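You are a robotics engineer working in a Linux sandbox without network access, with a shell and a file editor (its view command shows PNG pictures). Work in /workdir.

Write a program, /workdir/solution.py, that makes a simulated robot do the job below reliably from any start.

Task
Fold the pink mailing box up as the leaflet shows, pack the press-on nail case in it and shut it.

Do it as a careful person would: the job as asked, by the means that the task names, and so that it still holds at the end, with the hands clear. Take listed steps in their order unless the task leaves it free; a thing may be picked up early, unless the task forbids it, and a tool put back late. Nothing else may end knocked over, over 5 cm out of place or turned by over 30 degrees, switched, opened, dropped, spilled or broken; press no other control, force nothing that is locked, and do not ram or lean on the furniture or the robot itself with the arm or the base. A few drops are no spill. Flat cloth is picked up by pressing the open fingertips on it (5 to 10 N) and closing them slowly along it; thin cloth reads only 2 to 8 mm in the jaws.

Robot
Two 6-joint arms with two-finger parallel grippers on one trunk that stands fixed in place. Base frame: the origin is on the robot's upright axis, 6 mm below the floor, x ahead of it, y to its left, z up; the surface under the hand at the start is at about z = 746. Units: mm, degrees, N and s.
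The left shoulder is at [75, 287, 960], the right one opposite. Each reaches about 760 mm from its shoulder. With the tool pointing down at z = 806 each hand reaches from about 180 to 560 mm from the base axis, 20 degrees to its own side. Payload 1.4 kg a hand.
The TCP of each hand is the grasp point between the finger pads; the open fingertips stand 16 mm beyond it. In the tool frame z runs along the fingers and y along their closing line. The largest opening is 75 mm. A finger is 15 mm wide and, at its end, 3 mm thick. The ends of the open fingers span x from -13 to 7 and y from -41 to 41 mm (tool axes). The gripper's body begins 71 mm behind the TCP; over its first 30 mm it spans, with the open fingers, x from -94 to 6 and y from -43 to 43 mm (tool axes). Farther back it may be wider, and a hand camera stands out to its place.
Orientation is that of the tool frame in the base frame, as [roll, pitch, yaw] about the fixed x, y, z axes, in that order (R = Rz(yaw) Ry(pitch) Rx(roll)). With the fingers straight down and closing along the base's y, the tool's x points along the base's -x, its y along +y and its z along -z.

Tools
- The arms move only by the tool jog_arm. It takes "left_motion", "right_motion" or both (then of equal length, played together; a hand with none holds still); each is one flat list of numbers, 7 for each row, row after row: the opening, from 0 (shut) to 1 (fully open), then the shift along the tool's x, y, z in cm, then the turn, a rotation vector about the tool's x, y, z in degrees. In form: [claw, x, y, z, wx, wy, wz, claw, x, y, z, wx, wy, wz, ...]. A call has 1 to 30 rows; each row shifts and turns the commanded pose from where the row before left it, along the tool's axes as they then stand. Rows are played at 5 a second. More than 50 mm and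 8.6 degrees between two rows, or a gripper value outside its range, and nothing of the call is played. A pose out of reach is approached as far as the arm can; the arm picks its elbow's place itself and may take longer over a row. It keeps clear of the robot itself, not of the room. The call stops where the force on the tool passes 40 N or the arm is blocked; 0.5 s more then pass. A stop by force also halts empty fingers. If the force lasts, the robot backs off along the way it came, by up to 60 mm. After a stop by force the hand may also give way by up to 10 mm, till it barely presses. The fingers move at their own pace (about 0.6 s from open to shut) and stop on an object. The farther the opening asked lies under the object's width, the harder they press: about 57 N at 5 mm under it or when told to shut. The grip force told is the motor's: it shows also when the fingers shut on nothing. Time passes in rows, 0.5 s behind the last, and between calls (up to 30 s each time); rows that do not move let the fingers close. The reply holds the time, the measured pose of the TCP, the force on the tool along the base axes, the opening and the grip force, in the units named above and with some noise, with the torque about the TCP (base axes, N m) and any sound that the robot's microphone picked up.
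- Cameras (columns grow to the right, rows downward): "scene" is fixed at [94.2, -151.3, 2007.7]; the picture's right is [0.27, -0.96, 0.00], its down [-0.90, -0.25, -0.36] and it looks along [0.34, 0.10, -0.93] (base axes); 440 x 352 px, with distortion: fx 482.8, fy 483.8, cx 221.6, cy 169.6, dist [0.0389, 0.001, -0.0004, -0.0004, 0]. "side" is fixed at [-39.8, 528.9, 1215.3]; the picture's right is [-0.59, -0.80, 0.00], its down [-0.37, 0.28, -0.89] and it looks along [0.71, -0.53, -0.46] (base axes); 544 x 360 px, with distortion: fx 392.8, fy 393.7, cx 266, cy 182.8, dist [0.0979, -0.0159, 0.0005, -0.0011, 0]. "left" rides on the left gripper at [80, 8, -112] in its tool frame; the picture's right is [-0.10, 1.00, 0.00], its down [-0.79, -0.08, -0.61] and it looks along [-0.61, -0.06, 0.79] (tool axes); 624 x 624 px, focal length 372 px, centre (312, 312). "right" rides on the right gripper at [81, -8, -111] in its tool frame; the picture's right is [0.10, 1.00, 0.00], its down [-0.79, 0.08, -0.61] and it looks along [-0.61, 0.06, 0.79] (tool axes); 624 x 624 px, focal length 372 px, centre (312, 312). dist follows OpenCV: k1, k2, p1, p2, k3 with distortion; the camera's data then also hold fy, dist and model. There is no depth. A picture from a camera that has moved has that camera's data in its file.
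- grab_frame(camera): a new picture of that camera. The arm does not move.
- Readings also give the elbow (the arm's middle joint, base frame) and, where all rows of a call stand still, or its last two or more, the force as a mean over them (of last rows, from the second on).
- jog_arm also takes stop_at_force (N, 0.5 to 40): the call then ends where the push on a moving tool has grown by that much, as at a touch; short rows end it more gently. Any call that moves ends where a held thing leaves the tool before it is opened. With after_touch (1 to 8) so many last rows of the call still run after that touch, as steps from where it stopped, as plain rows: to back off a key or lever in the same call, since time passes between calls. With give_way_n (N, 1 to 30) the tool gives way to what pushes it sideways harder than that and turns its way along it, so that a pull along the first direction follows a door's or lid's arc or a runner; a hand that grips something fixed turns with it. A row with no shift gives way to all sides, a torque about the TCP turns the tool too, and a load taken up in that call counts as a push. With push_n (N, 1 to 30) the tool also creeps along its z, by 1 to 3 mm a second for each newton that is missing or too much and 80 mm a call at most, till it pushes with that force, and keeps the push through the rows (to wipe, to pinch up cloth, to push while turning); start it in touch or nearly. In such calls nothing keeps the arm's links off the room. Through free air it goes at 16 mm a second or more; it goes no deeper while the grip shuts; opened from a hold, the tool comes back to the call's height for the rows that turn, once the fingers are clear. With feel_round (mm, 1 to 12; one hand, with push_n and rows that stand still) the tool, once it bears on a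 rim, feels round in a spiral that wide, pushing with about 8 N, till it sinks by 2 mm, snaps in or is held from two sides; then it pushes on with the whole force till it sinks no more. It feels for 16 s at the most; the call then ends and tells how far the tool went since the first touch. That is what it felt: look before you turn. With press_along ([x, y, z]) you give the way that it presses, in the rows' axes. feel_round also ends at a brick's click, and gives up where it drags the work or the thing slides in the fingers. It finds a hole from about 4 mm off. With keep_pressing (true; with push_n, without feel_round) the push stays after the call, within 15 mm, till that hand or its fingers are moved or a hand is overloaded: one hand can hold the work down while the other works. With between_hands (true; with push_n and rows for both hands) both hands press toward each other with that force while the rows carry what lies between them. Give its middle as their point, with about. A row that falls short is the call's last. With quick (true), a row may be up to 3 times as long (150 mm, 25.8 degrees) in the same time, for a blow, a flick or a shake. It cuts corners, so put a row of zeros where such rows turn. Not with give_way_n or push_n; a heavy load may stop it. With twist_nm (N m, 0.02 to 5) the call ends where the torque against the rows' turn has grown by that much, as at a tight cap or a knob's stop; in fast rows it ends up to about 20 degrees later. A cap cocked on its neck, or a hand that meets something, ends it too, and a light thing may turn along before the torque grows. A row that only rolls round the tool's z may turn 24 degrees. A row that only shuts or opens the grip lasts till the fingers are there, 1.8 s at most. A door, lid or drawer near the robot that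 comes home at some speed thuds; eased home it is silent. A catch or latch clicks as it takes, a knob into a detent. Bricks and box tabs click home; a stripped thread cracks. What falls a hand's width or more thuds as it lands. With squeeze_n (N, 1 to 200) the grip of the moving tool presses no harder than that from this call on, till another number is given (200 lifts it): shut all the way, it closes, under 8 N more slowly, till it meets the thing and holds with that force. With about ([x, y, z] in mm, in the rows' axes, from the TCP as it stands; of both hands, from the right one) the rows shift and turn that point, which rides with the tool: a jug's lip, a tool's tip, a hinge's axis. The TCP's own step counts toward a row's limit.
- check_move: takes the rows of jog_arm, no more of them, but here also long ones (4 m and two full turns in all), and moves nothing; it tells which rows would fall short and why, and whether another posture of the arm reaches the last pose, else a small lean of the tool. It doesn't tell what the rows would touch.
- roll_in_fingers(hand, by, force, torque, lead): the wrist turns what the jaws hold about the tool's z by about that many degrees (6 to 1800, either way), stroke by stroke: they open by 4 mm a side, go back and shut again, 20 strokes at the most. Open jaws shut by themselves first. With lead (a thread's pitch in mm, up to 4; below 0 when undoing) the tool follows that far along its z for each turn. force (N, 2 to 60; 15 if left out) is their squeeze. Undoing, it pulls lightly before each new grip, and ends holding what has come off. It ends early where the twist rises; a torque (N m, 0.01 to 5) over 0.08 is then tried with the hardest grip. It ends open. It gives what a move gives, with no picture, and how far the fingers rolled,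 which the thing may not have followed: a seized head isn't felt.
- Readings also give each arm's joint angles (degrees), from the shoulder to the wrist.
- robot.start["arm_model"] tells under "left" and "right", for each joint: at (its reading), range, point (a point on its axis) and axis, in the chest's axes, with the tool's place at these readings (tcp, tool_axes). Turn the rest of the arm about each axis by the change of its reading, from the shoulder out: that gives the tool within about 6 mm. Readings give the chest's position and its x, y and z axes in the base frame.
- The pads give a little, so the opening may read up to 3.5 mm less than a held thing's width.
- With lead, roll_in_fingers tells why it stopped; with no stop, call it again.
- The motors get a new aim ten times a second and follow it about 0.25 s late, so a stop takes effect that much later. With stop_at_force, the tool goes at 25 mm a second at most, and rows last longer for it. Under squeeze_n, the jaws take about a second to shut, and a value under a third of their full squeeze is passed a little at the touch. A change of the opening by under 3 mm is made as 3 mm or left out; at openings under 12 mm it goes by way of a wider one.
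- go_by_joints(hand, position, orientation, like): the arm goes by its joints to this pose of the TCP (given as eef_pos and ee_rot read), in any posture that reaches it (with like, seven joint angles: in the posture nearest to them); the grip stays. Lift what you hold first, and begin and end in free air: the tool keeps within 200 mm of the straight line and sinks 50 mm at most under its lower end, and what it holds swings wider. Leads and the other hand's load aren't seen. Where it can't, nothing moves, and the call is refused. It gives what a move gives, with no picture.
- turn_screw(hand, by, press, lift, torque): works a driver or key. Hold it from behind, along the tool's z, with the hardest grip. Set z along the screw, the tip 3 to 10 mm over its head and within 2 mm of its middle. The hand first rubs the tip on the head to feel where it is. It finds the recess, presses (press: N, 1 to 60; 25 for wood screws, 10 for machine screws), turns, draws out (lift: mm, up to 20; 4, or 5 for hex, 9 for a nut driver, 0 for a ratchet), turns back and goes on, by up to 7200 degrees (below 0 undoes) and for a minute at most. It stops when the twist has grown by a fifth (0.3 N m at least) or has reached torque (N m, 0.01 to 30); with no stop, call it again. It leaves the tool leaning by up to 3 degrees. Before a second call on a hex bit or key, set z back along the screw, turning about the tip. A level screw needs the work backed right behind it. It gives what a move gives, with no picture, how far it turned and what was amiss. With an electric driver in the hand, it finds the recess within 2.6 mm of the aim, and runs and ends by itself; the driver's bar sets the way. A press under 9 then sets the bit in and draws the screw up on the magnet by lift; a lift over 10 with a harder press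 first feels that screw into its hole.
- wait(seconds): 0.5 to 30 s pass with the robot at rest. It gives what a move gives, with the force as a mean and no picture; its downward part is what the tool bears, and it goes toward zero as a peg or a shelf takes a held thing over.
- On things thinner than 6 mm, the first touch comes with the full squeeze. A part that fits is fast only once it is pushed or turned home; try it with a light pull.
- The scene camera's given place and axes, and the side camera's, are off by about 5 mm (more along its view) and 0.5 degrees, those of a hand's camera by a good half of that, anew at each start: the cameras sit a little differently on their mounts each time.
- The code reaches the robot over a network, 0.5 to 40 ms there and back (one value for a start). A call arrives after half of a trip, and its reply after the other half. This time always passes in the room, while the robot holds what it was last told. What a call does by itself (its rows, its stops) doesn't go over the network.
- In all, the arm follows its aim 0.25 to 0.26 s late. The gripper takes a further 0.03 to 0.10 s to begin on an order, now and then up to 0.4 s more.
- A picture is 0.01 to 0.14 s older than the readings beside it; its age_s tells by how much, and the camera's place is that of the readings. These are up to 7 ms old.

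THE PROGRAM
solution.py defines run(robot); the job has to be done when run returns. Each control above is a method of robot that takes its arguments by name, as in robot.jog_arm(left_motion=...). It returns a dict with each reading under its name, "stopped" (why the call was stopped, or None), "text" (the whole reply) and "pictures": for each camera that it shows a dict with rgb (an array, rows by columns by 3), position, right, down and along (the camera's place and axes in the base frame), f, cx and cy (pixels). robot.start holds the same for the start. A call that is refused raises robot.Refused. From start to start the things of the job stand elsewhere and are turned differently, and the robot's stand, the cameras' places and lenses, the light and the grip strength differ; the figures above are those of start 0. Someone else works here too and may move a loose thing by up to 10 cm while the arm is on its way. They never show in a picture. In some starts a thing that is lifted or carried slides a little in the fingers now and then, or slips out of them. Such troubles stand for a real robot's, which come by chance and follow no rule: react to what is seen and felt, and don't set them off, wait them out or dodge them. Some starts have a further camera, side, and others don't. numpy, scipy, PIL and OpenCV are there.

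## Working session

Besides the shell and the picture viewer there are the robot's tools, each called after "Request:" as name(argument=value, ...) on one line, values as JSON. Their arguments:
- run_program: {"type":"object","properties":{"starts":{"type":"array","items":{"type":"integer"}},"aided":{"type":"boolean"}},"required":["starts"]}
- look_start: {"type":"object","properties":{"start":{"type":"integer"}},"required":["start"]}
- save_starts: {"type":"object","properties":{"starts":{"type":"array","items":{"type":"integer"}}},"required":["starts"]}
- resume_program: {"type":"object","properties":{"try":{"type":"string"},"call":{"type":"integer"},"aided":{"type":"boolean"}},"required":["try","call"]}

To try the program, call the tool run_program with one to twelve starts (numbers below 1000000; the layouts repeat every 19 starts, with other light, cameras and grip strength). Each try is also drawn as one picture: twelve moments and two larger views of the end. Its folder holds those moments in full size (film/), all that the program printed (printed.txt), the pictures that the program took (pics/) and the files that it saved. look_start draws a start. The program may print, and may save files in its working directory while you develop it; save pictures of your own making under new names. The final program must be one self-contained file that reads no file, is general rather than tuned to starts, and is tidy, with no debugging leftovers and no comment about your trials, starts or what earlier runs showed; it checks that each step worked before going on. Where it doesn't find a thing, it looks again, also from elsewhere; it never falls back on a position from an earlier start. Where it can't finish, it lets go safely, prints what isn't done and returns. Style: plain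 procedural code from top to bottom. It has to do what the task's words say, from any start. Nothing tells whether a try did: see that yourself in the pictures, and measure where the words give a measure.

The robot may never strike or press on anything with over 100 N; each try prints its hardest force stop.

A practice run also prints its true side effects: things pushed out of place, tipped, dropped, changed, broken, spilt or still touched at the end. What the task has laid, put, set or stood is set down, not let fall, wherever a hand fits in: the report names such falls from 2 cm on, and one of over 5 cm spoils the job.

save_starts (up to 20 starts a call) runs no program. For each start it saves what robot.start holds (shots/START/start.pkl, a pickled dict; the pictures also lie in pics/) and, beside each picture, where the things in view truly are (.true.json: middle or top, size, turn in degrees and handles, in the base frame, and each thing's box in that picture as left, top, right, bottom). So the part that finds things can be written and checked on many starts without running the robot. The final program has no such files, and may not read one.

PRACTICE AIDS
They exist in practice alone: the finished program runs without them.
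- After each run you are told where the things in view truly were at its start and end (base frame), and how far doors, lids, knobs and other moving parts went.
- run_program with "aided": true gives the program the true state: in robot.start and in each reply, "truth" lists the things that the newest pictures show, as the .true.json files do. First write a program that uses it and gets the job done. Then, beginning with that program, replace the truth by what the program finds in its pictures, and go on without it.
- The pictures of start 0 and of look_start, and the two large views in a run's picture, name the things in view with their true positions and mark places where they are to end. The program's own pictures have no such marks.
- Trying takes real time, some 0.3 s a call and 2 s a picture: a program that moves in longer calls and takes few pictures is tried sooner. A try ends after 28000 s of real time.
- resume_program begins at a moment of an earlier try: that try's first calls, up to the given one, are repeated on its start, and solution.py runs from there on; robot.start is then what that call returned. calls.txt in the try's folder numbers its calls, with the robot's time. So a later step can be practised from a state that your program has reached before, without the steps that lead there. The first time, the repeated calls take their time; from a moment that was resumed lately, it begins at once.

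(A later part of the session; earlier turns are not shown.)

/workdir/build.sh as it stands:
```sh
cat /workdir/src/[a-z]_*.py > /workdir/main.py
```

```bash
cd /workdir && ls && wc -l src/*.py dev.py && cat src/a_base.py src/b_see.py
```

```text
__pycache__
ak.py
bodyfit.py
build.sh
cal1.py
cal2.py
caps.pkl
col.py
colfit.py
colfit2.py
dev.py
ex.py
exp_ears.py
fing.py
fr.py
fr2.py
geo.py
kin.py
lg.py
lg2.py
lg3.py
lg4.py
lg5.py
lib.py
main.py
mont.py
oth.pkl
othfit.py
pics
pl2.py
plan.py
rect.py
runs
scan.py
sh.py
shots
solution.py
src
start0
steps.py
t1.py
t2.py
t3.py
t4.py
t5.py
t6.py
t7.py
t8.py
tmp
top.py
trk.py
v.py
v2.py
  219 src/a_base.py
  307 src/b_see.py
   99 src/c_find.py
  162 src/d_move.py
  121 src/e_shift.py
  246 src/f_fold.py
  112 src/g_case.py
   69 src/z_run.py
   75 dev.py
 1410 total
"""Fold the pink mailing box, pack the press-on nail case in it and shut the lid.

Units are mm, degrees and N.  The box frame has its origin under the middle of the
box's base, x toward the right side, y toward the lid and z up.
"""
from types import SimpleNamespace

import cv2
import numpy as np
from scipy.spatial.transform import Rotation

S = SimpleNamespace()  # all that is known about the robot and the work
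LEFT, RIGHT = HANDS = ('left', 'right')
OTHER = {LEFT: RIGHT, RIGHT: LEFT}


class Balked(Exception):
    """A step could not be carried through."""


def need(condition, trouble):
    if not condition:
        raise Balked(trouble)


# ---------------------------------------------------------------- geometry

def vec(*values):
    return np.array(values, float)


def sin(a):
    return np.sin(np.radians(a))


def cos(a):
    return np.cos(np.radians(a))


def atan2(y, x):
    return np.degrees(np.arctan2(y, x))


def wrap(a, period=360):
    return (a + period / 2) % period - period / 2


def norm(v):
    return np.linalg.norm(v, axis=-1)


def rx(a):
    return np.array([[1, 0, 0], [0, cos(a), -sin(a)], [0, sin(a), cos(a)]])


def ry(a):
    return np.array([[cos(a), 0, sin(a)], [0, 1, 0], [-sin(a), 0, cos(a)]])


def rz(a):
    return np.array([[cos(a), -sin(a), 0], [sin(a), cos(a), 0], [0, 0, 1]])


def rotation(turn):
    return Rotation.from_rotvec(np.radians(turn)).as_matrix()


def turn_of(R):
    return np.degrees(Rotation.from_matrix(R).as_rotvec())


def block(xs, ys, zs):
    return np.array([(x, y, z) for x in xs for y in ys for z in zs], float)


UP = vec(0, 0, 1)
ZERO = vec(0, 0, 0)
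TIP = vec(0, 0, 16)  # between the fingertips, in the tool frame
DOWN = np.diag([-1., 1, -1])


def lean(out, a, fan=0, flip=1):
    """Tool closing along heading out, its body leant by a against out and by fan across it."""
    return rz(out) @ ry(-a) @ rx(fan) @ rz(90 * flip) @ DOWN


def stick(yaw, tilt=21):
    """Tool tilted toward its camera; at 21 degrees the tapered fingers stand upright."""
    return rz(yaw) @ ry(tilt) @ rz(180) @ DOWN


# ---------------------------------------------------------------- the arms

SIDE = {LEFT: 1, RIGHT: -1}
LOW = vec(-148, -88, 2, -88, 2, -118)
HIGH = vec(173, 118, 175, 88, 178, 118)
PARKED = vec(0, 0, 95, 80, 90, 0)
STIFFNESS = vec(80, 80, 80, 10, 10, 10)  # N m a radian
STICTION = vec(.27, .85, .7, .55, .38, .42)  # degrees by which a joint trails its aim
FLANGE = np.array([[0, 0, 1], [0, 1, 0], [-1, 0, 0.]])
WRIST = vec(-44, 0, -166.3)
HAND_CORNERS = np.array([TIP, [90, 8, -125], [-90, 0, -80], [-45, 60, -90], [-45, -60, -90], WRIST])
TRUNK_X = 180  # no part of a hand may come nearer to the trunk


def chain(hand, q):
    """TCP, tool axes, and a point and an axis for each joint."""
    s = SIDE[hand]
    A = rz(-s * q[0])
    p1 = vec(60, 300 * s, 960)
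    p2 = p1 + A @ [20, 0, 0]
    p3 = p2 + A @ ry(q[1]) @ [0, 0, 264]
    p4 = p3 + A @ ry(q[1] + q[2] - 90) @ [245, 0, 60]
    B = A @ ry(q[1] + q[2] + q[3] - 90)
    p5 = p4 + B @ [74, 0, 0]
    R = B @ rz(s * (q[4] - 90)) @ rx(-s * q[5]) @ FLANGE
    axes = [[0, 0, -s], A[:, 1], A[:, 1], A[:, 1], s * B[:, 2], -s * R[:, 2]]
    return p5 - R @ WRIST, R, np.array([p1, p2, p3, p4, p5, p5]), np.array(axes)


def solve(hand, p, R):
    """Joint readings that truly bring the TCP to (p, R), and the margin (below 0: out of reach)."""
    s = SIDE[hand]
    error = S.x[ARM[hand]]
    W = p + R @ (WRIST - error[TOOL]) - error[MOUNT] - [60, 300 * s, 960]
    swing = atan2(W[..., 1], W[..., 0])
    M = R @ FLANGE.T
    c, n = cos(swing)[..., None], sin(swing)[..., None]
    M0, M1 = c * M[..., 0, :] + n * M[..., 1, :], c * M[..., 1, :] - n * M[..., 0, :]
    pitch = atan2(-M[..., 2, 0], M0[..., 0])
    yaw = np.degrees(np.arcsin(np.clip(M1[..., 0], -1, 1)))
    roll = atan2(-M1[..., 2], M1[..., 1])
    r, z = np.hypot(W[..., 0], W[..., 1]) - 20 - 74 * cos(pitch), W[..., 2] + 74 * sin(pitch)
    span, upper, fore = np.hypot(r, z), 264, 252.24
    elbow = np.degrees(np.arccos(np.clip((span ** 2 - upper ** 2 - fore ** 2) / (2 * upper * fore), -1, 1)))
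    lift = atan2(r, z) - atan2(fore * sin(elbow), upper + fore * cos(elbow))
    q = np.stack([-s * swing, lift, elbow + 13.76, pitch - lift - elbow + 76.24, s * yaw + 90, -s * roll], -1)
    q = q - error[OFFSET] - sag(q) @ error[SAG]
    trunk = p[..., 0] + (R[..., 0, :] @ HAND_CORNERS.T).min(-1) - TRUNK_X
    return q, np.minimum(np.minimum(q - LOW, HIGH - q).min(-1), np.minimum((upper + fore - span) / 2, trunk / 3))


def sag(q):
    """How far the hand's weight bends each of the three pitching joints, up to a factor each."""
    wrist = 130 * sin(q[..., 1] + q[..., 2] + q[..., 3])
    elbow = wrist + 252 * sin(q[..., 1] + q[..., 2] - 13.76)
    levers = np.stack([(elbow + 264 * sin(q[..., 1])) / 300, elbow / 300, wrist / 100], -1)
    return np.eye(6, 3, -1) * levers[..., None, :]


def balls(hand, q, opening):
    """Middles and radii of balls that stand for the hand, its camera, the wrist and the forearm."""
    p, R, (_, _, elbow, bend, wrist, _), axes = chain(hand, q)
    on_hand = [(-44, 0, -95, 28), (*WRIST, 34), (92, 0, -128, 24), (45, 0, -125, 10)]
    for y in (1, -1):
        on_hand += [(0, y * opening / 2, 8, 6), (-18, y * (opening / 2 + 4), -25, 10),
                    (-5, y * 48, -68, 8), (-48, y * 48, -62, 8), (-88, y * 48, -68, 12)]
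    on_hand, out = np.array(on_hand), 70 * SIDE[hand] * axes[4]
    on_arm = [wrist + out, (wrist + bend) / 2 + out, bend, (2 * bend + elbow) / 3]
    return np.r_[p + on_hand[:, :3] @ R.T, on_arm], np.r_[on_hand[:, 3], 34, 30, 51, 35]


def clearance(a, b):
    return (norm(a[0][:, None] - b[0]) - a[1][:, None] - b[1]).min()


def true_pose(hand, q):
    error = S.x[ARM[hand]]
    p, R = chain(hand, q + error[OFFSET] + sag(q) @ error[SAG])[:2]
    return p + R @ error[TOOL] + error[MOUNT], R


def read_pose(hand):
    R = Rotation.from_euler('xyz', S.reply[hand + '_ee_rot'], degrees=True).as_matrix()
    return vec(*S.reply[hand + '_eef_pos']), R


def joints(hand):
    return np.delete(vec(*S.reply[hand + '_joint angles']), 2)


def width(hand):
    return S.reply[hand + '_gripper_width']


# ---------------------------------------------------------------- the estimate
# One Kalman filter (S.x, S.cov) holds the errors of both arms and the pose of the box.

OFFSET, MOUNT, TOOL, CAMERA, SAG = slice(0, 6), slice(6, 9), slice(9, 12), slice(12, 15), slice(15, 18)
ARM = {LEFT: slice(0, 18), RIGHT: slice(18, 36)}
BOX = slice(36, 40)  # x, y, z, yaw
ARM_MEAN = np.r_[np.zeros(15), .5, .3, .8]
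ARM_SPREAD = np.r_[1, 1, 1, 2.2, 2.5, 2.5, [4.5] * 3, [2] * 3, [.35] * 3, [.3] * 3]


def box():
    return S.x[BOX][:3].copy(), rz(S.x[BOX][3])


def loosen(mm, deg):
    """The box may have slid by about this much."""
    S.cov[BOX, BOX] += np.diag(vec(mm, mm, 0, deg) ** 2)


def apparent_motion(hand):
    """How the box seems to shift and turn in a hand's camera: per entry of S.x, and by chance."""
    q = joints(hand)
    p, R, points, axes = chain(hand, q)
    o = box()[0]

    def about(axes, points):
        return np.r_[np.radians(np.cross(axes, o - points)).T, axes.T]

    by_joints, by_camera, by_shift = about(axes, points), about(R.T, p + R @ TIP), np.eye(6, 3)
    G = np.zeros((6, len(S.x)))
    G[:, ARM[hand]] = -np.c_[by_joints, by_shift, by_shift @ R, by_camera, by_joints @ sag(q)]
    G[:, BOX] = np.eye(6)[:, [0, 1, 2, 5]]
    chance = np.c_[.8 * by_shift, .25 * by_camera]
    return G, chance @ chance.T


# ---------------------------------------------------------------- the card

def mirrored(outline):
    return [(-x, y) for x, y in outline[::-1]]


def whole(half):
    return half + mirrored(half)


CARD = 3.0  # thickness
# name: parent, a point on the crease, the crease's axis, outline in the flat blank
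PANELS = {
    'base': (None, None, None, whole([(86.5, -69), (86.5, 69)])),
    'front': ('base', (0, -69), (-1, 0), whole([(87.5, -112), (87.5, -69)])),
    'top': ('front', (0, -112), (-1, 0), whole([(84, -119), (84, -112)])),
    'inner': ('top', (0, -119), (-1, 0),
              whole([(29, -160), (31, -163), (64, -163), (66, -160), (81, -160), (83, -119)])),
    'back': ('base', (0, 69), (1, 0), whole([(86.5, 69), (86.5, 112)])),
    'lid': ('back', (0, 112), (1, 0), whole([(82.5, 112), (82.5, 240)])),
    'flap': ('lid', (0, 240), (1, 0), whole([(76.5, 240), (65.5, 275)])),
}
for sign, end, shape in ((1, 'R', list), (-1, 'L', mirrored)):
    PANELS['side' + end] = ('base', (sign * 86.5, 0), (0, -sign),
                            shape([(86.5, -65.7), (129.2, -65.7), (129.2, 65.7), (86.5, 65.7)]))
    PANELS['fear' + end] = ('side' + end, (0, -65.7), (-1, 0),
                            shape([(89, -65.7), (89, -122), (117, -122), (127, -101.5), (127, -65.7)]))
    PANELS['bear' + end] = ('side' + end, (0, 65.7), (1, 0),
                            shape([(89, 65.7), (127, 65.7), (127, 97), (117, 116.3), (89, 116.3)]))
    PANELS['wing' + end] = ('lid', (sign * 82, 0), (0, -sign),
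                            shape([(82.5, 118), (90.5, 120), (98, 126.3), (106, 136.5), (116.3, 155.5),
                                   (116.3, 219.7), (82.5, 233.3)]))
NAMES = list(PANELS)
SLOT = [(30, -64.2), (30, -60.5), (64.6, -60.5), (64.6, -64.2)]


def cut_edges():
    """Panel and end points of every edge that is not a crease."""
    edges = []
    for name, outline in [(n, PANELS[n][3]) for n in NAMES] + [('base', SLOT), ('base', mirrored(SLOT))]:
        creases = [(p, axis) for n, (parent, p, axis, _) in PANELS.items() if parent and name in (n, parent)]
        for ends in np.array(list(zip(outline, outline[1:] + outline[:1])), float):
            if not any(np.abs((ends - p) @ axis[::-1]).max() < 1 for p, axis in creases):
                edges.append((NAMES.index(name), *ends))
    return edges


def edge_samples():
    """Rows of panel, x, y and outward normal, every 3 mm along the cut edges."""
    rows = []
    for k, a, b in EDGES:
        count = max(1, int(norm(b - a) / 3))
        along = (b - a) / norm(b - a)
        rows += [(k, *(a + (b - a) * (i + .5) / count), along[1], -along[0]) for i in range(count)]
    return np.array(rows)


EDGES = cut_edges()
SAMPLES = edge_samples()


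def frames(angles, o=ZERO, B=np.eye(3)):
    """Rotations and shifts that take each panel from the flat blank to where it stands."""
    Rs, ts = [B], [o]
    for name in NAMES[1:]:
        parent, p, axis, _ = PANELS[name]
        k, p = NAMES.index(parent), vec(*p, CARD / 2)
        Q = rx(axis[0] * angles[name]) if axis[0] else ry(axis[1] * angles[name])
        ts.append(ts[k] + Rs[k] @ (p - Q @ p))
        Rs.append(Rs[k] @ Q)
    return np.array(Rs), np.array(ts)


def place(F, k, points):
    return (F[0][k] @ points[..., None])[..., 0] + F[1][k]


def on_panel(name, point, **angles):
    """Where a point of the flat blank now is in the box frame, or would be at these angles."""
    return place(frames({**S.angle, **angles}), NAMES.index(name), vec(*point))


# ---------------------------------------------------------------- cameras

# Weights on log colours, both blind to shade: pink is about zero on wood and greys, warm is high on wood
PINK, WARM = np.float32([1, -2.3, 1.3]), np.float32([1, 0, -1])


def project(cam, P):
    d = P - cam['position']
    z = np.maximum(d @ cam['along'], 1)
    x, y = d @ cam['right'] / z, d @ cam['down'] / z
    stretch = distortion(cam, x * x + y * y)
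    return np.stack([x * stretch * cam['f'] + cam['cx'], y * stretch * cam.get('fy', cam['f']) + cam['cy']], -1)


def distortion(cam, r2):
    return 1 + cam['dist'][0] * r2 + cam['dist'][1] * r2 * r2 if 'dist' in cam else 1


def sample(image, uv):
    uv = (uv - .5).astype(np.float32)
    return cv2.remap(image, uv[..., 0], uv[..., 1], cv2.INTER_LINEAR, borderMode=cv2.BORDER_REPLICATE)


def log_colours(cam):
    return np.log(cv2.GaussianBlur(cam['rgb'].astype(np.float32), (0, 0), .7) + 12)


def camera_shift(cam, p, R, opening):
    """How far a hand's camera sits from its given place, from the outline of the fingertips."""
    light = log_colours(cam).mean(-1)
    slopes, offsets = [], []
    for s in (1, -1):
        corners = ((6, 5.2, 0), (6, 2.5, 16), (6, 0, 16), (-6, 0, 16), (-24, 0, -3.6))
        corners = p + np.array([(x, s * (opening / 2 + .7 + t), z) for x, t, z in corners]) @ R.T
        U = project(cam, corners)
        uv, across = [], []
        for a, b, count in zip(U, U[1:], (10, 6, 12, 10)):
            uv += [a + (b - a) * (i + .5) / count for i in range(count)]
            across += [(b - a)[::-1] * [1, -1] / norm(b - a)] * count
        uv, across = np.array(uv), np.array(across) * np.sign(-across[12][1])
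        best = np.zeros(2)
        for span, step, gap, contrast in ((28, 1, 2, .6), (1.5, .125, 1, 2)):
            steps = np.arange(-span, span + .01, step)
            tries = best + np.stack(np.meshgrid(steps, steps), -1).reshape(-1, 1, 2)
            edge = sample(light, uv + tries + gap * across) - sample(light, uv + tries - gap * across)
            score = np.tanh(edge / contrast).mean(1)
            if gap > 1 and score.max() < .6:
                return None
            best = tries[score.argmax(), 0]
        slopes += list((project(cam, corners[1] - R.T) - project(cam, corners[1])).T)
        offsets += list(best)
    shift = np.linalg.lstsq(np.array(slopes), np.array(offsets), rcond=None)[0]
    return shift if np.abs(np.array(slopes) @ shift - offsets).max() < 1.5 else None


def picture(name):
    """A new picture; a hand's camera is put where it truly is."""
    shot = S.robot.grab_frame(camera=name)['pictures'][name]
    cam = {key: np.array(value) if isinstance(value, (list, tuple)) else value for key, value in shot.items()}
    if name in HANDS:
        p, R = read_pose(name)
        shifts = S.shifts[name]
        if width(name) > 40 and len(shifts) < 5:
            shift = camera_shift(cam, p, R, width(name))
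            if shift is not None:
                shifts.append(shift)
        local = R.T @ (cam['position'] - p) + (np.median(shifts, 0) if shifts else 0)
        p, Q = true_pose(name, joints(name))
        mount = Q @ rotation(S.x[ARM[name]][CAMERA])
        cam['position'] = p + Q @ TIP + mount @ (local - TIP)
        for key in ('right', 'down', 'along'):
            cam[key] = mount @ R.T @ cam[key]
    return cam


def hand_hulls(hand):
    """Convex pieces of a hand, in the base frame."""
    rings = (((-6, 6), 2.5, 16), ((-28, 6), 7, -8), ((-65, 6), 23, -46), ((-94, 7), 24, -52), ((-94, 7), 24, -71))
    hulls = [block((-94, 8), (-45, 45), (-66, -95)), block((-80, -8), (-36, 36), (-95, -200))]
    for s in (1, -1):
        finger = [block(xs, s * (width(hand) / 2 + vec(0, thick)), [z]) for xs, thick, z in rings]
        hulls += [np.r_[a, b] for a, b in zip(finger, finger[1:])]
    p, R = true_pose(hand, joints(hand))
    return [p + hull @ R.T for hull in hulls]


def covered(cam, hulls, grow):
    mask = np.zeros(cam['rgb'].shape[:2], np.uint8)
    for hull in hulls:
        hull = hull[(hull - cam['position']) @ cam['along'] > 5]
        if len(hull) > 2:
            cv2.fillConvexPoly(mask, cv2.convexHull(project(cam, hull).clip(-3000, 3000).astype(np.int32)), 1)
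    return cv2.dilate(mask, np.ones((2 * grow + 1,) * 2, np.uint8)).astype(np.float32)


def render(cam, F):
    """Where the camera should see pink: the panels' faces, but not their cut edges or the slots."""
    eye, (rows, cols) = cam['position'], cam['rgb'].shape[:2]
    faces = [(0, np.c_[slot, [CARD + .2] * 4], 0) for slot in (SLOT, mirrored(SLOT))]
    for k, name in enumerate(NAMES):
        outline = PANELS[name][3]
        near = CARD * (F[0][k][:, 2] @ (eye - F[1][k]) > CARD / 2)
        faces.append((k, np.c_[outline, [near] * len(outline)], 1))
    for k, a, b in EDGES:
        if ((F[0][k].T @ (eye - F[1][k]))[:2] - a) @ [b[1] - a[1], a[0] - b[0]] > 0:
            faces.append((k, np.c_[[a, b, b, a], [0, 0, CARD, CARD]], 0))
    pink, nearness = np.zeros((rows, cols), np.float32), np.zeros((rows, cols), np.float32)
    for k, corners, colour in faces:
        P = place(F, k, corners)
        normal = np.cross(P[1] - P[0], P[2] - P[0])
        plane = np.array([cam['right'], cam['down'], cam['along']]) @ normal / (normal @ (P[0] - eye) + 1e-9)
        depth, kept = (P - eye) @ cam['along'] - 20, []
        for i in range(len(P)):
            if depth[i - 1] * depth[i] < 0:
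                kept.append(P[i] + (P[i - 1] - P[i]) * depth[i] / (depth[i] - depth[i - 1]))
            if depth[i] > 0:
                kept.append(P[i])
        if len(kept) < 3:
            continue
        inside = np.zeros((rows, cols), np.uint8)
        cv2.fillPoly(inside, [np.rint((project(cam, np.array(kept)) - .5) * 8).astype(np.int32)], 1, shift=3)
        x, y, w, h = cv2.boundingRect(inside)
        v, u = np.ogrid[y:y + h, x:x + w]
        here = plane[0] * (u - cam['cx']) / cam['f'] + plane[1] * (v - cam['cy']) / cam['f'] + plane[2]
        here = here.clip(1 / (depth.max() + 20), 1 / (max(depth.min(), 0) + 20))
        shows = (inside[y:y + h, x:x + w] > 0) & (here > nearness[y:y + h, x:x + w])
        pink[y:y + h, x:x + w][shows] = colour
        nearness[y:y + h, x:x + w][shows] = here[shows]
    return pink


def expected_edges(cam, F, hidden):
    """Points where pink should end in the picture: panel, place on it, pixel, and the way out of the pink."""
    k, out = SAMPLES[:, 0].astype(int), np.c_[SAMPLES[:, 3:5], np.zeros(len(SAMPLES))]
    eye = ((cam['position'] - F[1])[:, None] @ F[0])[k, 0]
    near = np.c_[SAMPLES[:, 1:3], CARD * (eye[:, 2] > CARD / 2)]
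    far = near * [1, 1, -1] + CARD * UP
    cut_shows = ((eye - near) * out).sum(1) > 0
    out = out + (far - near) * cut_shows[:, None]
    k, points, out = np.r_[k, k[cut_shows]], np.r_[near, far[cut_shows]], np.r_[out, -out[cut_shows]]
    uv = project(cam, place(F, k, points))
    across = (project(cam, place(F, k, points + np.cross(UP, out))) - uv)[:, ::-1] * [1, -1]
    across *= (np.sign((across * (project(cam, place(F, k, points + out)) - uv)).sum(1)) / (norm(across) + 1e-9))[:, None]
    both = uv[:, None] + vec(-3, 3)[:, None] * across[:, None]
    pink = sample(render(cam, F), both)
    keep = ((pink[:, 0] > .7) & (pink[:, 1] < .3) & (sample(hidden, both).max(1) == 0)
            & (uv > 5).all(1) & (uv < vec(*hidden.shape[::-1]) - 5).all(1))
    return k[keep], points[keep], uv[keep], across[keep]


def fit_outline(cam, hidden, angles, free, prior):
    """Shift, turn and change of the free creases that best lay the card's outline on the picture."""
    pink, (o, B), weight = log_colours(cam) @ PINK, box(), np.linalg.inv(prior)
    random = np.random.default_rng(0)

    def pose(x):
        moved = {name: angles[name] + change for name, change in zip(free, x[6:])}
        return frames({**angles, **moved}, o + x[:3], rotation(x[3:6]) @ B)

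    x = np.zeros(len(prior))
    for reach in (70, 25, 8, 4, 3):  # pixels searched on either side of each point
        k, points, uv, across = expected_edges(cam, pose(x), hidden)
        if len(k) < 12:
            return None
        steps = np.arange(-reach - 1, reach + 2.)
        lines = uv[:, None] + np.arange(-reach - 3, reach + 4.)[:, None] * across[:, None]
        p = sample(pink, lines)
        drop = (p[:, :-4] + p[:, 1:-3] - p[:, 3:-1] - p[:, 4:]) / 2 * (sample(hidden, lines)[:, 2:-2] == 0)
        J = np.array([((project(cam, place(pose(x + .01 * e), k, points)) - uv) * across).sum(1) / .01
                      for e in np.eye(len(x))]).T
        each = np.arange(len(k))
        if reach > 10:  # a random search that narrows down
            strength = np.clip((drop - .04) / .12, 0, 1).astype(np.float32)
            tries = random.multivariate_normal(0 * x, prior * (reach / 70) ** 2, 3000)
            for blur in (6, 4, 3, 2, 1.5):
                field = cv2.dilate(strength, np.ones((1, 2 * int(blur / 2) + 1), np.uint8))
                field = cv2.GaussianBlur(field, (0, 1), blur / 2, sigmaY=.01)
                field[:, [0, -1]] = 0
                score = field[each, (np.rint(tries @ J.T).astype(int) + reach + 1).clip(0, 2 * reach + 2)].sum(1)
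                best = tries[np.argsort(1.5 * ((x + tries) @ weight * (x + tries)).sum(1) - score)[:40]]
                spread = np.linalg.inv(J.T @ J * len(x) / len(J) / blur ** 2 + 4 * weight)
                tries = np.r_[best, np.repeat(best, 35, 0) + random.multivariate_normal(0 * x, spread, 1400)]
            x = x + best[0]
            continue
        i = (np.minimum(drop, .3) * (1 - .5 * (steps / reach) ** 2) + .05 * drop)[:, 1:-1].argmax(1) + 1
        before, peak, after = drop[each, i - 1], drop[each, i], drop[each, i + 1]
        found = steps[i] + np.clip(.5 * (before - after) / np.minimum(before - 2 * peak + after, -1e-6), -.5, .5)
        trust, change = np.clip((peak - .04) / .1, 0, 1), 0 * x
        for scale in reach / vec(2, 3, 4, 5):
            w = .2 * trust / (1 + ((J @ change - found) / max(scale, .8)) ** 2) ** 2 / max(1, reach / 4) ** 2
            cov = np.linalg.inv(J.T @ (J * w[:, None]) + weight)
            change = cov @ (J.T @ (w * found) - weight @ x)
        x = x + change
    good = (np.abs(J @ change - found) < 2) & (trust > .3)
    return SimpleNamespace(x=x, cov=cov, share=good.mean(), count=good.sum(),
                           score=good.sum() - .5 * (~good).sum() - x[:6] @ weight[:6, :6] @ x[:6],
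                           angles={name: angles[name] + change for name, change in zip(free, x[6:])})


def look(hand):
    """Update the estimate from a hand's camera.  Each of S.guesses names creases that may have moved."""
    cam, guesses = picture(hand), S.guesses
    hidden = covered(cam, hand_hulls(LEFT) + hand_hulls(RIGHT) + S.cargo, 5)
    G, chance = apparent_motion(hand)
    free = [name for name in NAMES[1:] if name in guesses[0] or abs(S.angle[name]) > 5]
    prior = np.diag([0.] * 6 + [8 ** 2 if name in guesses[0] else 2.5 ** 2 for name in free])
    for slide in (0, 15):
        loosen(slide, slide / 3)
        prior[:6, :6] = seen = G @ S.cov @ G.T + chance
        fits = [fit_outline(cam, hidden, {**S.angle, **guess}, free, prior) for guess in guesses]
        fit = max(filter(None, fits), key=lambda f: f.score, default=None)
        if fit and fit.share > .68:
            break
    S.dev.looked(hand, cam, hidden, fit)  #dev
    if fit is None or fit.share < .5 or fit.count < 20:
        return False
    gain = S.cov @ G.T @ np.linalg.inv(seen)
    S.x = S.x + gain @ fit.x[:6]
    S.cov = S.cov - gain @ (seen - fit.cov[:6, :6]) @ gain.T
    S.cov[ARM[hand], ARM[hand]] += np.diag((.02 * ARM_SPREAD) ** 2)
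    S.angle.update(fit.angles)
    S.guesses = [{}]
    return True
```

```bash
cd /workdir && cat src/c_find.py src/d_move.py
```

```text
# ---------------------------------------------------------------- searching the table

WORKSPACE = vec(480, 30), 480  # middle and half width of the part of the table that the hands get to
HOME = vec(410, 50, 15)  # x, y and yaw of the box at which both hands reach all its parts
CASE = vec(112, 54, 22)
NO_EDGES = (vec(1, 0), 0), (vec(-1, 0), -700)


def top_view(cam, height, middle, half, mm):
    """A level grid (columns along x, rows along y) with its colours and where it is in view."""
    steps = np.arange(-half, half + .1, mm)
    P = np.stack(np.meshgrid(middle[0] + steps, middle[1] + steps, box()[0][2] + height), -1)[:, :, 0]
    uv = project(cam, P)
    seen = ((uv > 2) & (uv < vec(*cam['rgb'].shape[1::-1]) - 2)).all(-1) & (norm(P[..., :2]) < 860)
    seen &= sample(covered(cam, hand_hulls(LEFT) + hand_hulls(RIGHT), 3), uv) == 0
    return P, sample(log_colours(cam), uv), seen


def panel_hulls(F):
    return [place(F, k, np.array([(*corner, CARD / 2) for corner in PANELS[name][3]])) for k, name in enumerate(NAMES)]


def find_box(cam):
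    """Lay the card's silhouette, as it is folded now, on the pink in a picture taken from afar."""
    P, colours, seen = top_view(cam, 0, *WORKSPACE, 4)
    if seen.sum() < 1000:
        return False
    pink = colours @ PINK - np.percentile(log_colours(cam) @ PINK, 70)
    card = np.float32((np.interp(pink, (0, .2, .55, .75), (0, 1, 1, 0)) - .5) * seen)
    sight, found = box()[0] - cam['position'], []
    for yaw in S.x[BOX][3] + (np.arange(-180, 180, 2) if S.angle['front'] < 45 else np.arange(-70, 71, 2)):
        shape = np.zeros((151, 151), np.float32)
        for hull in panel_hulls(frames(S.angle, ZERO, rz(yaw))):
            flat = (hull - hull[:, 2:] * sight / sight[2])[:, :2]
            cv2.fillPoly(shape, [np.rint(2 * flat + 600).astype(np.int32)], 1, shift=3)
        _, score, _, (u, v) = cv2.minMaxLoc(cv2.filter2D(card, -1, shape / shape.sum(), borderType=cv2.BORDER_CONSTANT))
        found.append((score, *P[v, u, :2], yaw))
    score, x, y, yaw = max(found)
    S.dev.score = score  #dev
    if score < .1:
        return False
    S.x[BOX] = x, y, S.x[BOX][2], yaw
    loosen(15, 3)
    return True


def find_case(cam, middle, half, floor=0):
    """Middle and heading of the case: a band of nails, far pinker than the pale card beside it."""
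    P, colours, seen = top_view(cam, floor + 13, middle, half, 2)
    layers, size = np.dstack([(colours @ PINK).clip(-.3, 1.2), colours @ WARM, seen]), len(P)

    def best_at(yaw):
        turn = cv2.getRotationMatrix2D((size // 2, size // 2), float(yaw), 1)
        pink, warm, shown = cv2.split(cv2.blur(cv2.warpAffine(layers, turn, (size, size)), (15, 7)))

        def part(layer, x, y):
            return np.roll(layer, (-y // 2, -x // 2), (0, 1))

        band = {x: (part(pink, x, 2) + part(pink, x, 10)) / 2 + part(shown, x, 6) - 1 for x in (-32, 0, 32)}
        contrasts = [band[x] - part(pink, x, y) for x in band for y in (-14, 26)]
        contrasts += [band[x] - part(pink, 2 * x, 6) for x in (-32, 32)]
        contrasts += [(part(warm, x, -36) - part(warm, x, -16) + .2).clip(None, .6) for x in (-36, 36)]
        _, score, _, uv = cv2.minMaxLoc(np.minimum(2 * np.min(contrasts, 0), .3) + np.mean(contrasts, 0))
        return (score, *(P[0, 0, :2] + 2 * cv2.invertAffineTransform(turn) @ [*uv, 1]), yaw)

    rough = max(map(best_at, range(0, 360, 10)))[-1]
    score, *pose = max(map(best_at, range(rough - 6, rough + 7)))
    S.dev.score = score  #dev
    return vec(*pose) if score > .6 else None


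def find_edges(cam):
    """The table's front edge and the foot of what stands behind the card, as (inward normal, offset)."""
    P, colours, seen = top_view(cam, 0, HOME[:2], 420, 4)
    card = panel_hulls(frames(S.angle, *box()))
    corners = np.concatenate(card)[:, :2]
    seen &= sample(covered(cam, card, 7), project(cam, P)) == 0
    seen &= (P[..., 0] > TRUNK_X + 50) & (cv2.erode(colours[..., 0], np.ones((5, 5))) > np.median(colours[seen][:, 0]) - .7)
    slopes = np.stack(np.gradient(np.dstack([colours @ WARM, colours @ PINK, colours.mean(-1)]), axis=(1, 0)), -1)[seen]
    slopes = slopes / np.maximum(norm(slopes), .08)[..., None]

    def sharpest(headings, strength, inside):
        found = []
        for heading in headings:
            normal = vec(cos(heading), sin(heading))
            start = (inside @ normal).min() + 20
            row = ((start - P[seen][:, :2] @ normal) / 4).astype(int).clip(0, 90)
            sums = np.array([np.convolve(np.bincount(row, s, 91)[1:-1], (-1, -1, 0, 1, 2, 1, 0, -1, -1), 'same')
                             for s in (slopes @ normal).T])
            step = strength(sums.T)
            found.append((step.max(), heading, start - 4 * step.argmax() - 6))
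        _, heading, offset = max(found)
        return heading, (vec(cos(heading), sin(heading)), offset)

    heading, back = sharpest(range(115, 246), lambda sums: sums[:, 0], corners)
    nearest = HOME[:2] + back[0] * (400 + back[1] - HOME[:2] @ back[0])
    return sharpest(range(heading - 202, heading - 157), norm, np.r_[corners, [nearest]])[1], back


# ---------------------------------------------------------------- moving
# Moves are queued as joint positions.  S.q is where the joints are meant to come to rest; the aim
# that is sent lies beyond it, by the joints' stiction and by their give under the wanted force.

def reset_aim(hand):
    """Make the arm's aim its present pose, so that the next rows start from a known one."""
    S.aim[hand], S.q[hand] = read_pose(hand), joints(hand)
    S.heading[hand], S.force[hand] = np.zeros(6), ZERO
    try:
        S.reply = S.robot.go_by_joints(hand=hand, position=S.reply[hand + '_eef_pos'],
                                       orientation=S.reply[hand + '_ee_rot'], like=S.reply[hand + '_joint angles'])
    except S.robot.Refused:
        pass


def between(a, b, point, count):
    """Poses from a to b along which a point of the tool goes straight."""
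    start, end, turn = a[0] + a[1] @ point, b[0] + b[1] @ point, turn_of(a[1].T @ b[1])
    turned = [(t, a[1] @ rotation(turn * t)) for t in np.arange(1, count + 1) / count]
    return [(start + (end - start) * t - R @ point, R) for t, R in turned]


def rows_needed(a, b, point, mm, deg):
    return int(max(norm(b[0] - a[0] + (b[1] - a[1]) @ point) / mm, norm(turn_of(a[1].T @ b[1])) / deg)) + 1


def play(hand, squeeze=None):
    """Send the queued rows."""
    rows, (queued, S.queue) = [], (S.queue, [])
    for q, opening in queued:
        pose = chain(hand, q)[:2]
        for p, R in between(S.aim[hand], pose, ZERO, rows_needed(S.aim[hand], pose, ZERO, 48, 8.3)):
            p0, R0 = S.aim[hand]
            rows.append([np.clip(opening / 75, 0, 1), *(R0.T @ (p - p0) / 10), *turn_of(R0.T @ R)])
            S.aim[hand] = p, R
    options = {'squeeze_n': squeeze} if squeeze else {}
    for i in range(0, len(rows), 30):
        S.reply = S.robot.jog_arm(**{hand + '_motion': np.ravel(rows[i:i + 30]).tolist()}, **options)
        S.clicked = S.clicked or 'click' in str(S.reply.get('heard'))
        trouble = S.reply['stopped'] or ''.join(S.reply[key] for key in S.reply if 'out of reach' in key)
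        if trouble:
            reset_aim(hand)
            raise Balked(f'{hand} hand, {trouble}')


def queue(hand, q, force=ZERO, point=TIP):
    p, R, points, axes = chain(hand, q)
    S.heading[hand] = np.clip(S.heading[hand] + (q - S.q[hand]) / .15, -1, 1)
    S.q[hand], S.force[hand] = q, force
    give = np.degrees(np.cross(axes, (p + R @ point - points) / 1000) @ force / STIFFNESS)
    S.queue.append(((q + STICTION * S.heading[hand] + give).clip(LOW, HIGH), S.opening[hand]))


def path(hand, p=None, R=None, opening=None, force=ZERO, point=TIP, mm=30, deg=7, rows=None, wait=0):
    """Queue a straight move of a point of the tool; p, R and force are in the box frame."""
    (o, B), start = box(), true_pose(hand, S.q[hand])
    R = start[1] if R is None else B @ R
    end = (start[0] + start[1] @ point if p is None else o + B @ p) - R @ point, R
    if opening is not None:
        S.opening[hand] = opening
    poses = between(start, end, point, rows or rows_needed(start, end, point, mm, deg))
    before, after = S.force[hand], B @ force
    for i, pose in enumerate(poses + poses[-1:] * wait):
        q = solve(hand, *pose)[0].clip(LOW, HIGH)
        if solve(hand, *pose)[1] < 0 and i == len(poses) - 1: print('  unreachable', S.robot.n, hand[0], '%.0f' % solve(hand, *pose)[1])  #dev
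        queue(hand, q, before + (after - before) * min(1, (i + 1) / len(poses)), point)


def go(hand, *args, squeeze=None, **options):
    path(hand, *args, **options)
    return play(hand, squeeze)


def at(hand, point=TIP):
    """Where a point of the tool is now, in the box frame."""
    (o, B), (p, R) = box(), true_pose(hand, joints(hand))
    return B.T @ (p + R @ point - o)


def swing(*stations):
    """Joint positions, row by row, from the first station through the others."""
    return [q for a, b in zip(stations, stations[1:]) for q in np.linspace(a, b, int(np.abs(b - a).max() / 6) + 2)[1:]]


def column(hand, q):
    """Joint positions from q straight up to the travelling height."""
    steps = [q]
    while len(steps) < 14:
        p, R = true_pose(hand, steps[-1])
        if (p + R @ TIP - box()[0])[2] > S.height:
            break
        q, margin = solve(hand, p + 25 * UP, R)
        steps.append(q if margin > 2 else steps[-1] - [0, 4, 0, 0, 0, 0])
    return steps


def room(hand, q):
    """The least gap between this arm and the other one or what leans back behind the card."""
    other, (normal, offset) = OTHER[hand], S.edges[1]
    middles, radii = arm = balls(hand, q, S.opening[hand])
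    behind = middles[:, :2] @ normal - offset + .35 * (middles[:, 2] - box()[0][2]) - radii
    return min(clearance(arm, balls(other, joints(other), width(other))), behind.min())


def posture(hand, p, R, point=TIP):
    o, B = box()
    return solve(hand, o + B @ (p - R @ point), B @ R)


def travel(hand, p, R, opening, point=TIP):
    """Go over the top to a pose in the box frame, by a detour to the side if the other arm is in the way."""
    up, down = column(hand, S.q[hand]), column(hand, posture(hand, p, R, point)[0].clip(LOW, HIGH))[::-1]
    for q in up[1:]:
        queue(hand, q)
    S.opening[hand] = opening
    routes = [swing(up[-1], up[-1] - aside, down[0] - aside, down[0]) for aside in np.outer((0, 10, 20), np.eye(6)[0])]
    for q in max(routes, key=lambda route: min(25, *(room(hand, q) for q in route))) + swing(*down):
        queue(hand, q)
    play(hand, 30)


def hover(hand, p, R, opening, point=TIP):
    """Go to a pose over the box and check from there where the box is."""
    travel(hand, p, R, opening, point)
    need(look(hand), 'the box is not where it was')
    if norm(at(hand, point) - p) > 12:
        go(hand, p, R, point=point)
        need(look(hand), 'the box is not where it was')


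def park(hand):
    if np.abs(S.q[hand] - PARKED).max() > 3:
        for q in swing(*column(hand, S.q[hand]), PARKED):
            queue(hand, q)
        play(hand)


def rate(ways, o, B):
    """How well each way (hand, choice, cost, fingertip poses) is reached with its frame at (o, B)."""
    scores = []
    for hand, _, cost, poses in ways:
        P, Rs = np.array([p - R @ TIP for p, R in poses]), np.array([R for _, R in poses])
        margin = solve(hand, o[..., None, :] + P @ np.swapaxes(B, -1, -2), B[..., None, :, :] @ Rs)[1].min(-1)
        scores.append(np.minimum(margin, 12) + margin / 20 + 3 * np.minimum(margin - 3, 0) - cost)
    return np.array(scores)


def best_way(ways):
    """The hand and choice that are best for reach and leave room to the other arm."""
    tight = [min(15, *(room(hand, posture(hand, *pose)[0]) for pose in poses)) - 15 for hand, _, _, poses in ways]
    scores = rate(ways, *box()) + np.array(tight) / 2
    if scores.max() < 7: print('  low score %.0f (%.0f)' % (scores.max(), tight[scores.argmax()]))  #dev
    return ways[scores.argmax()][:2]


def lone_way(ways):
    """The best way for a job of one hand; the other one is put aside."""
    hand = ways[rate(ways, *box()).argmax()][0]
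    park(OTHER[hand])
    return best_way([way for way in ways if way[0] == hand])
```

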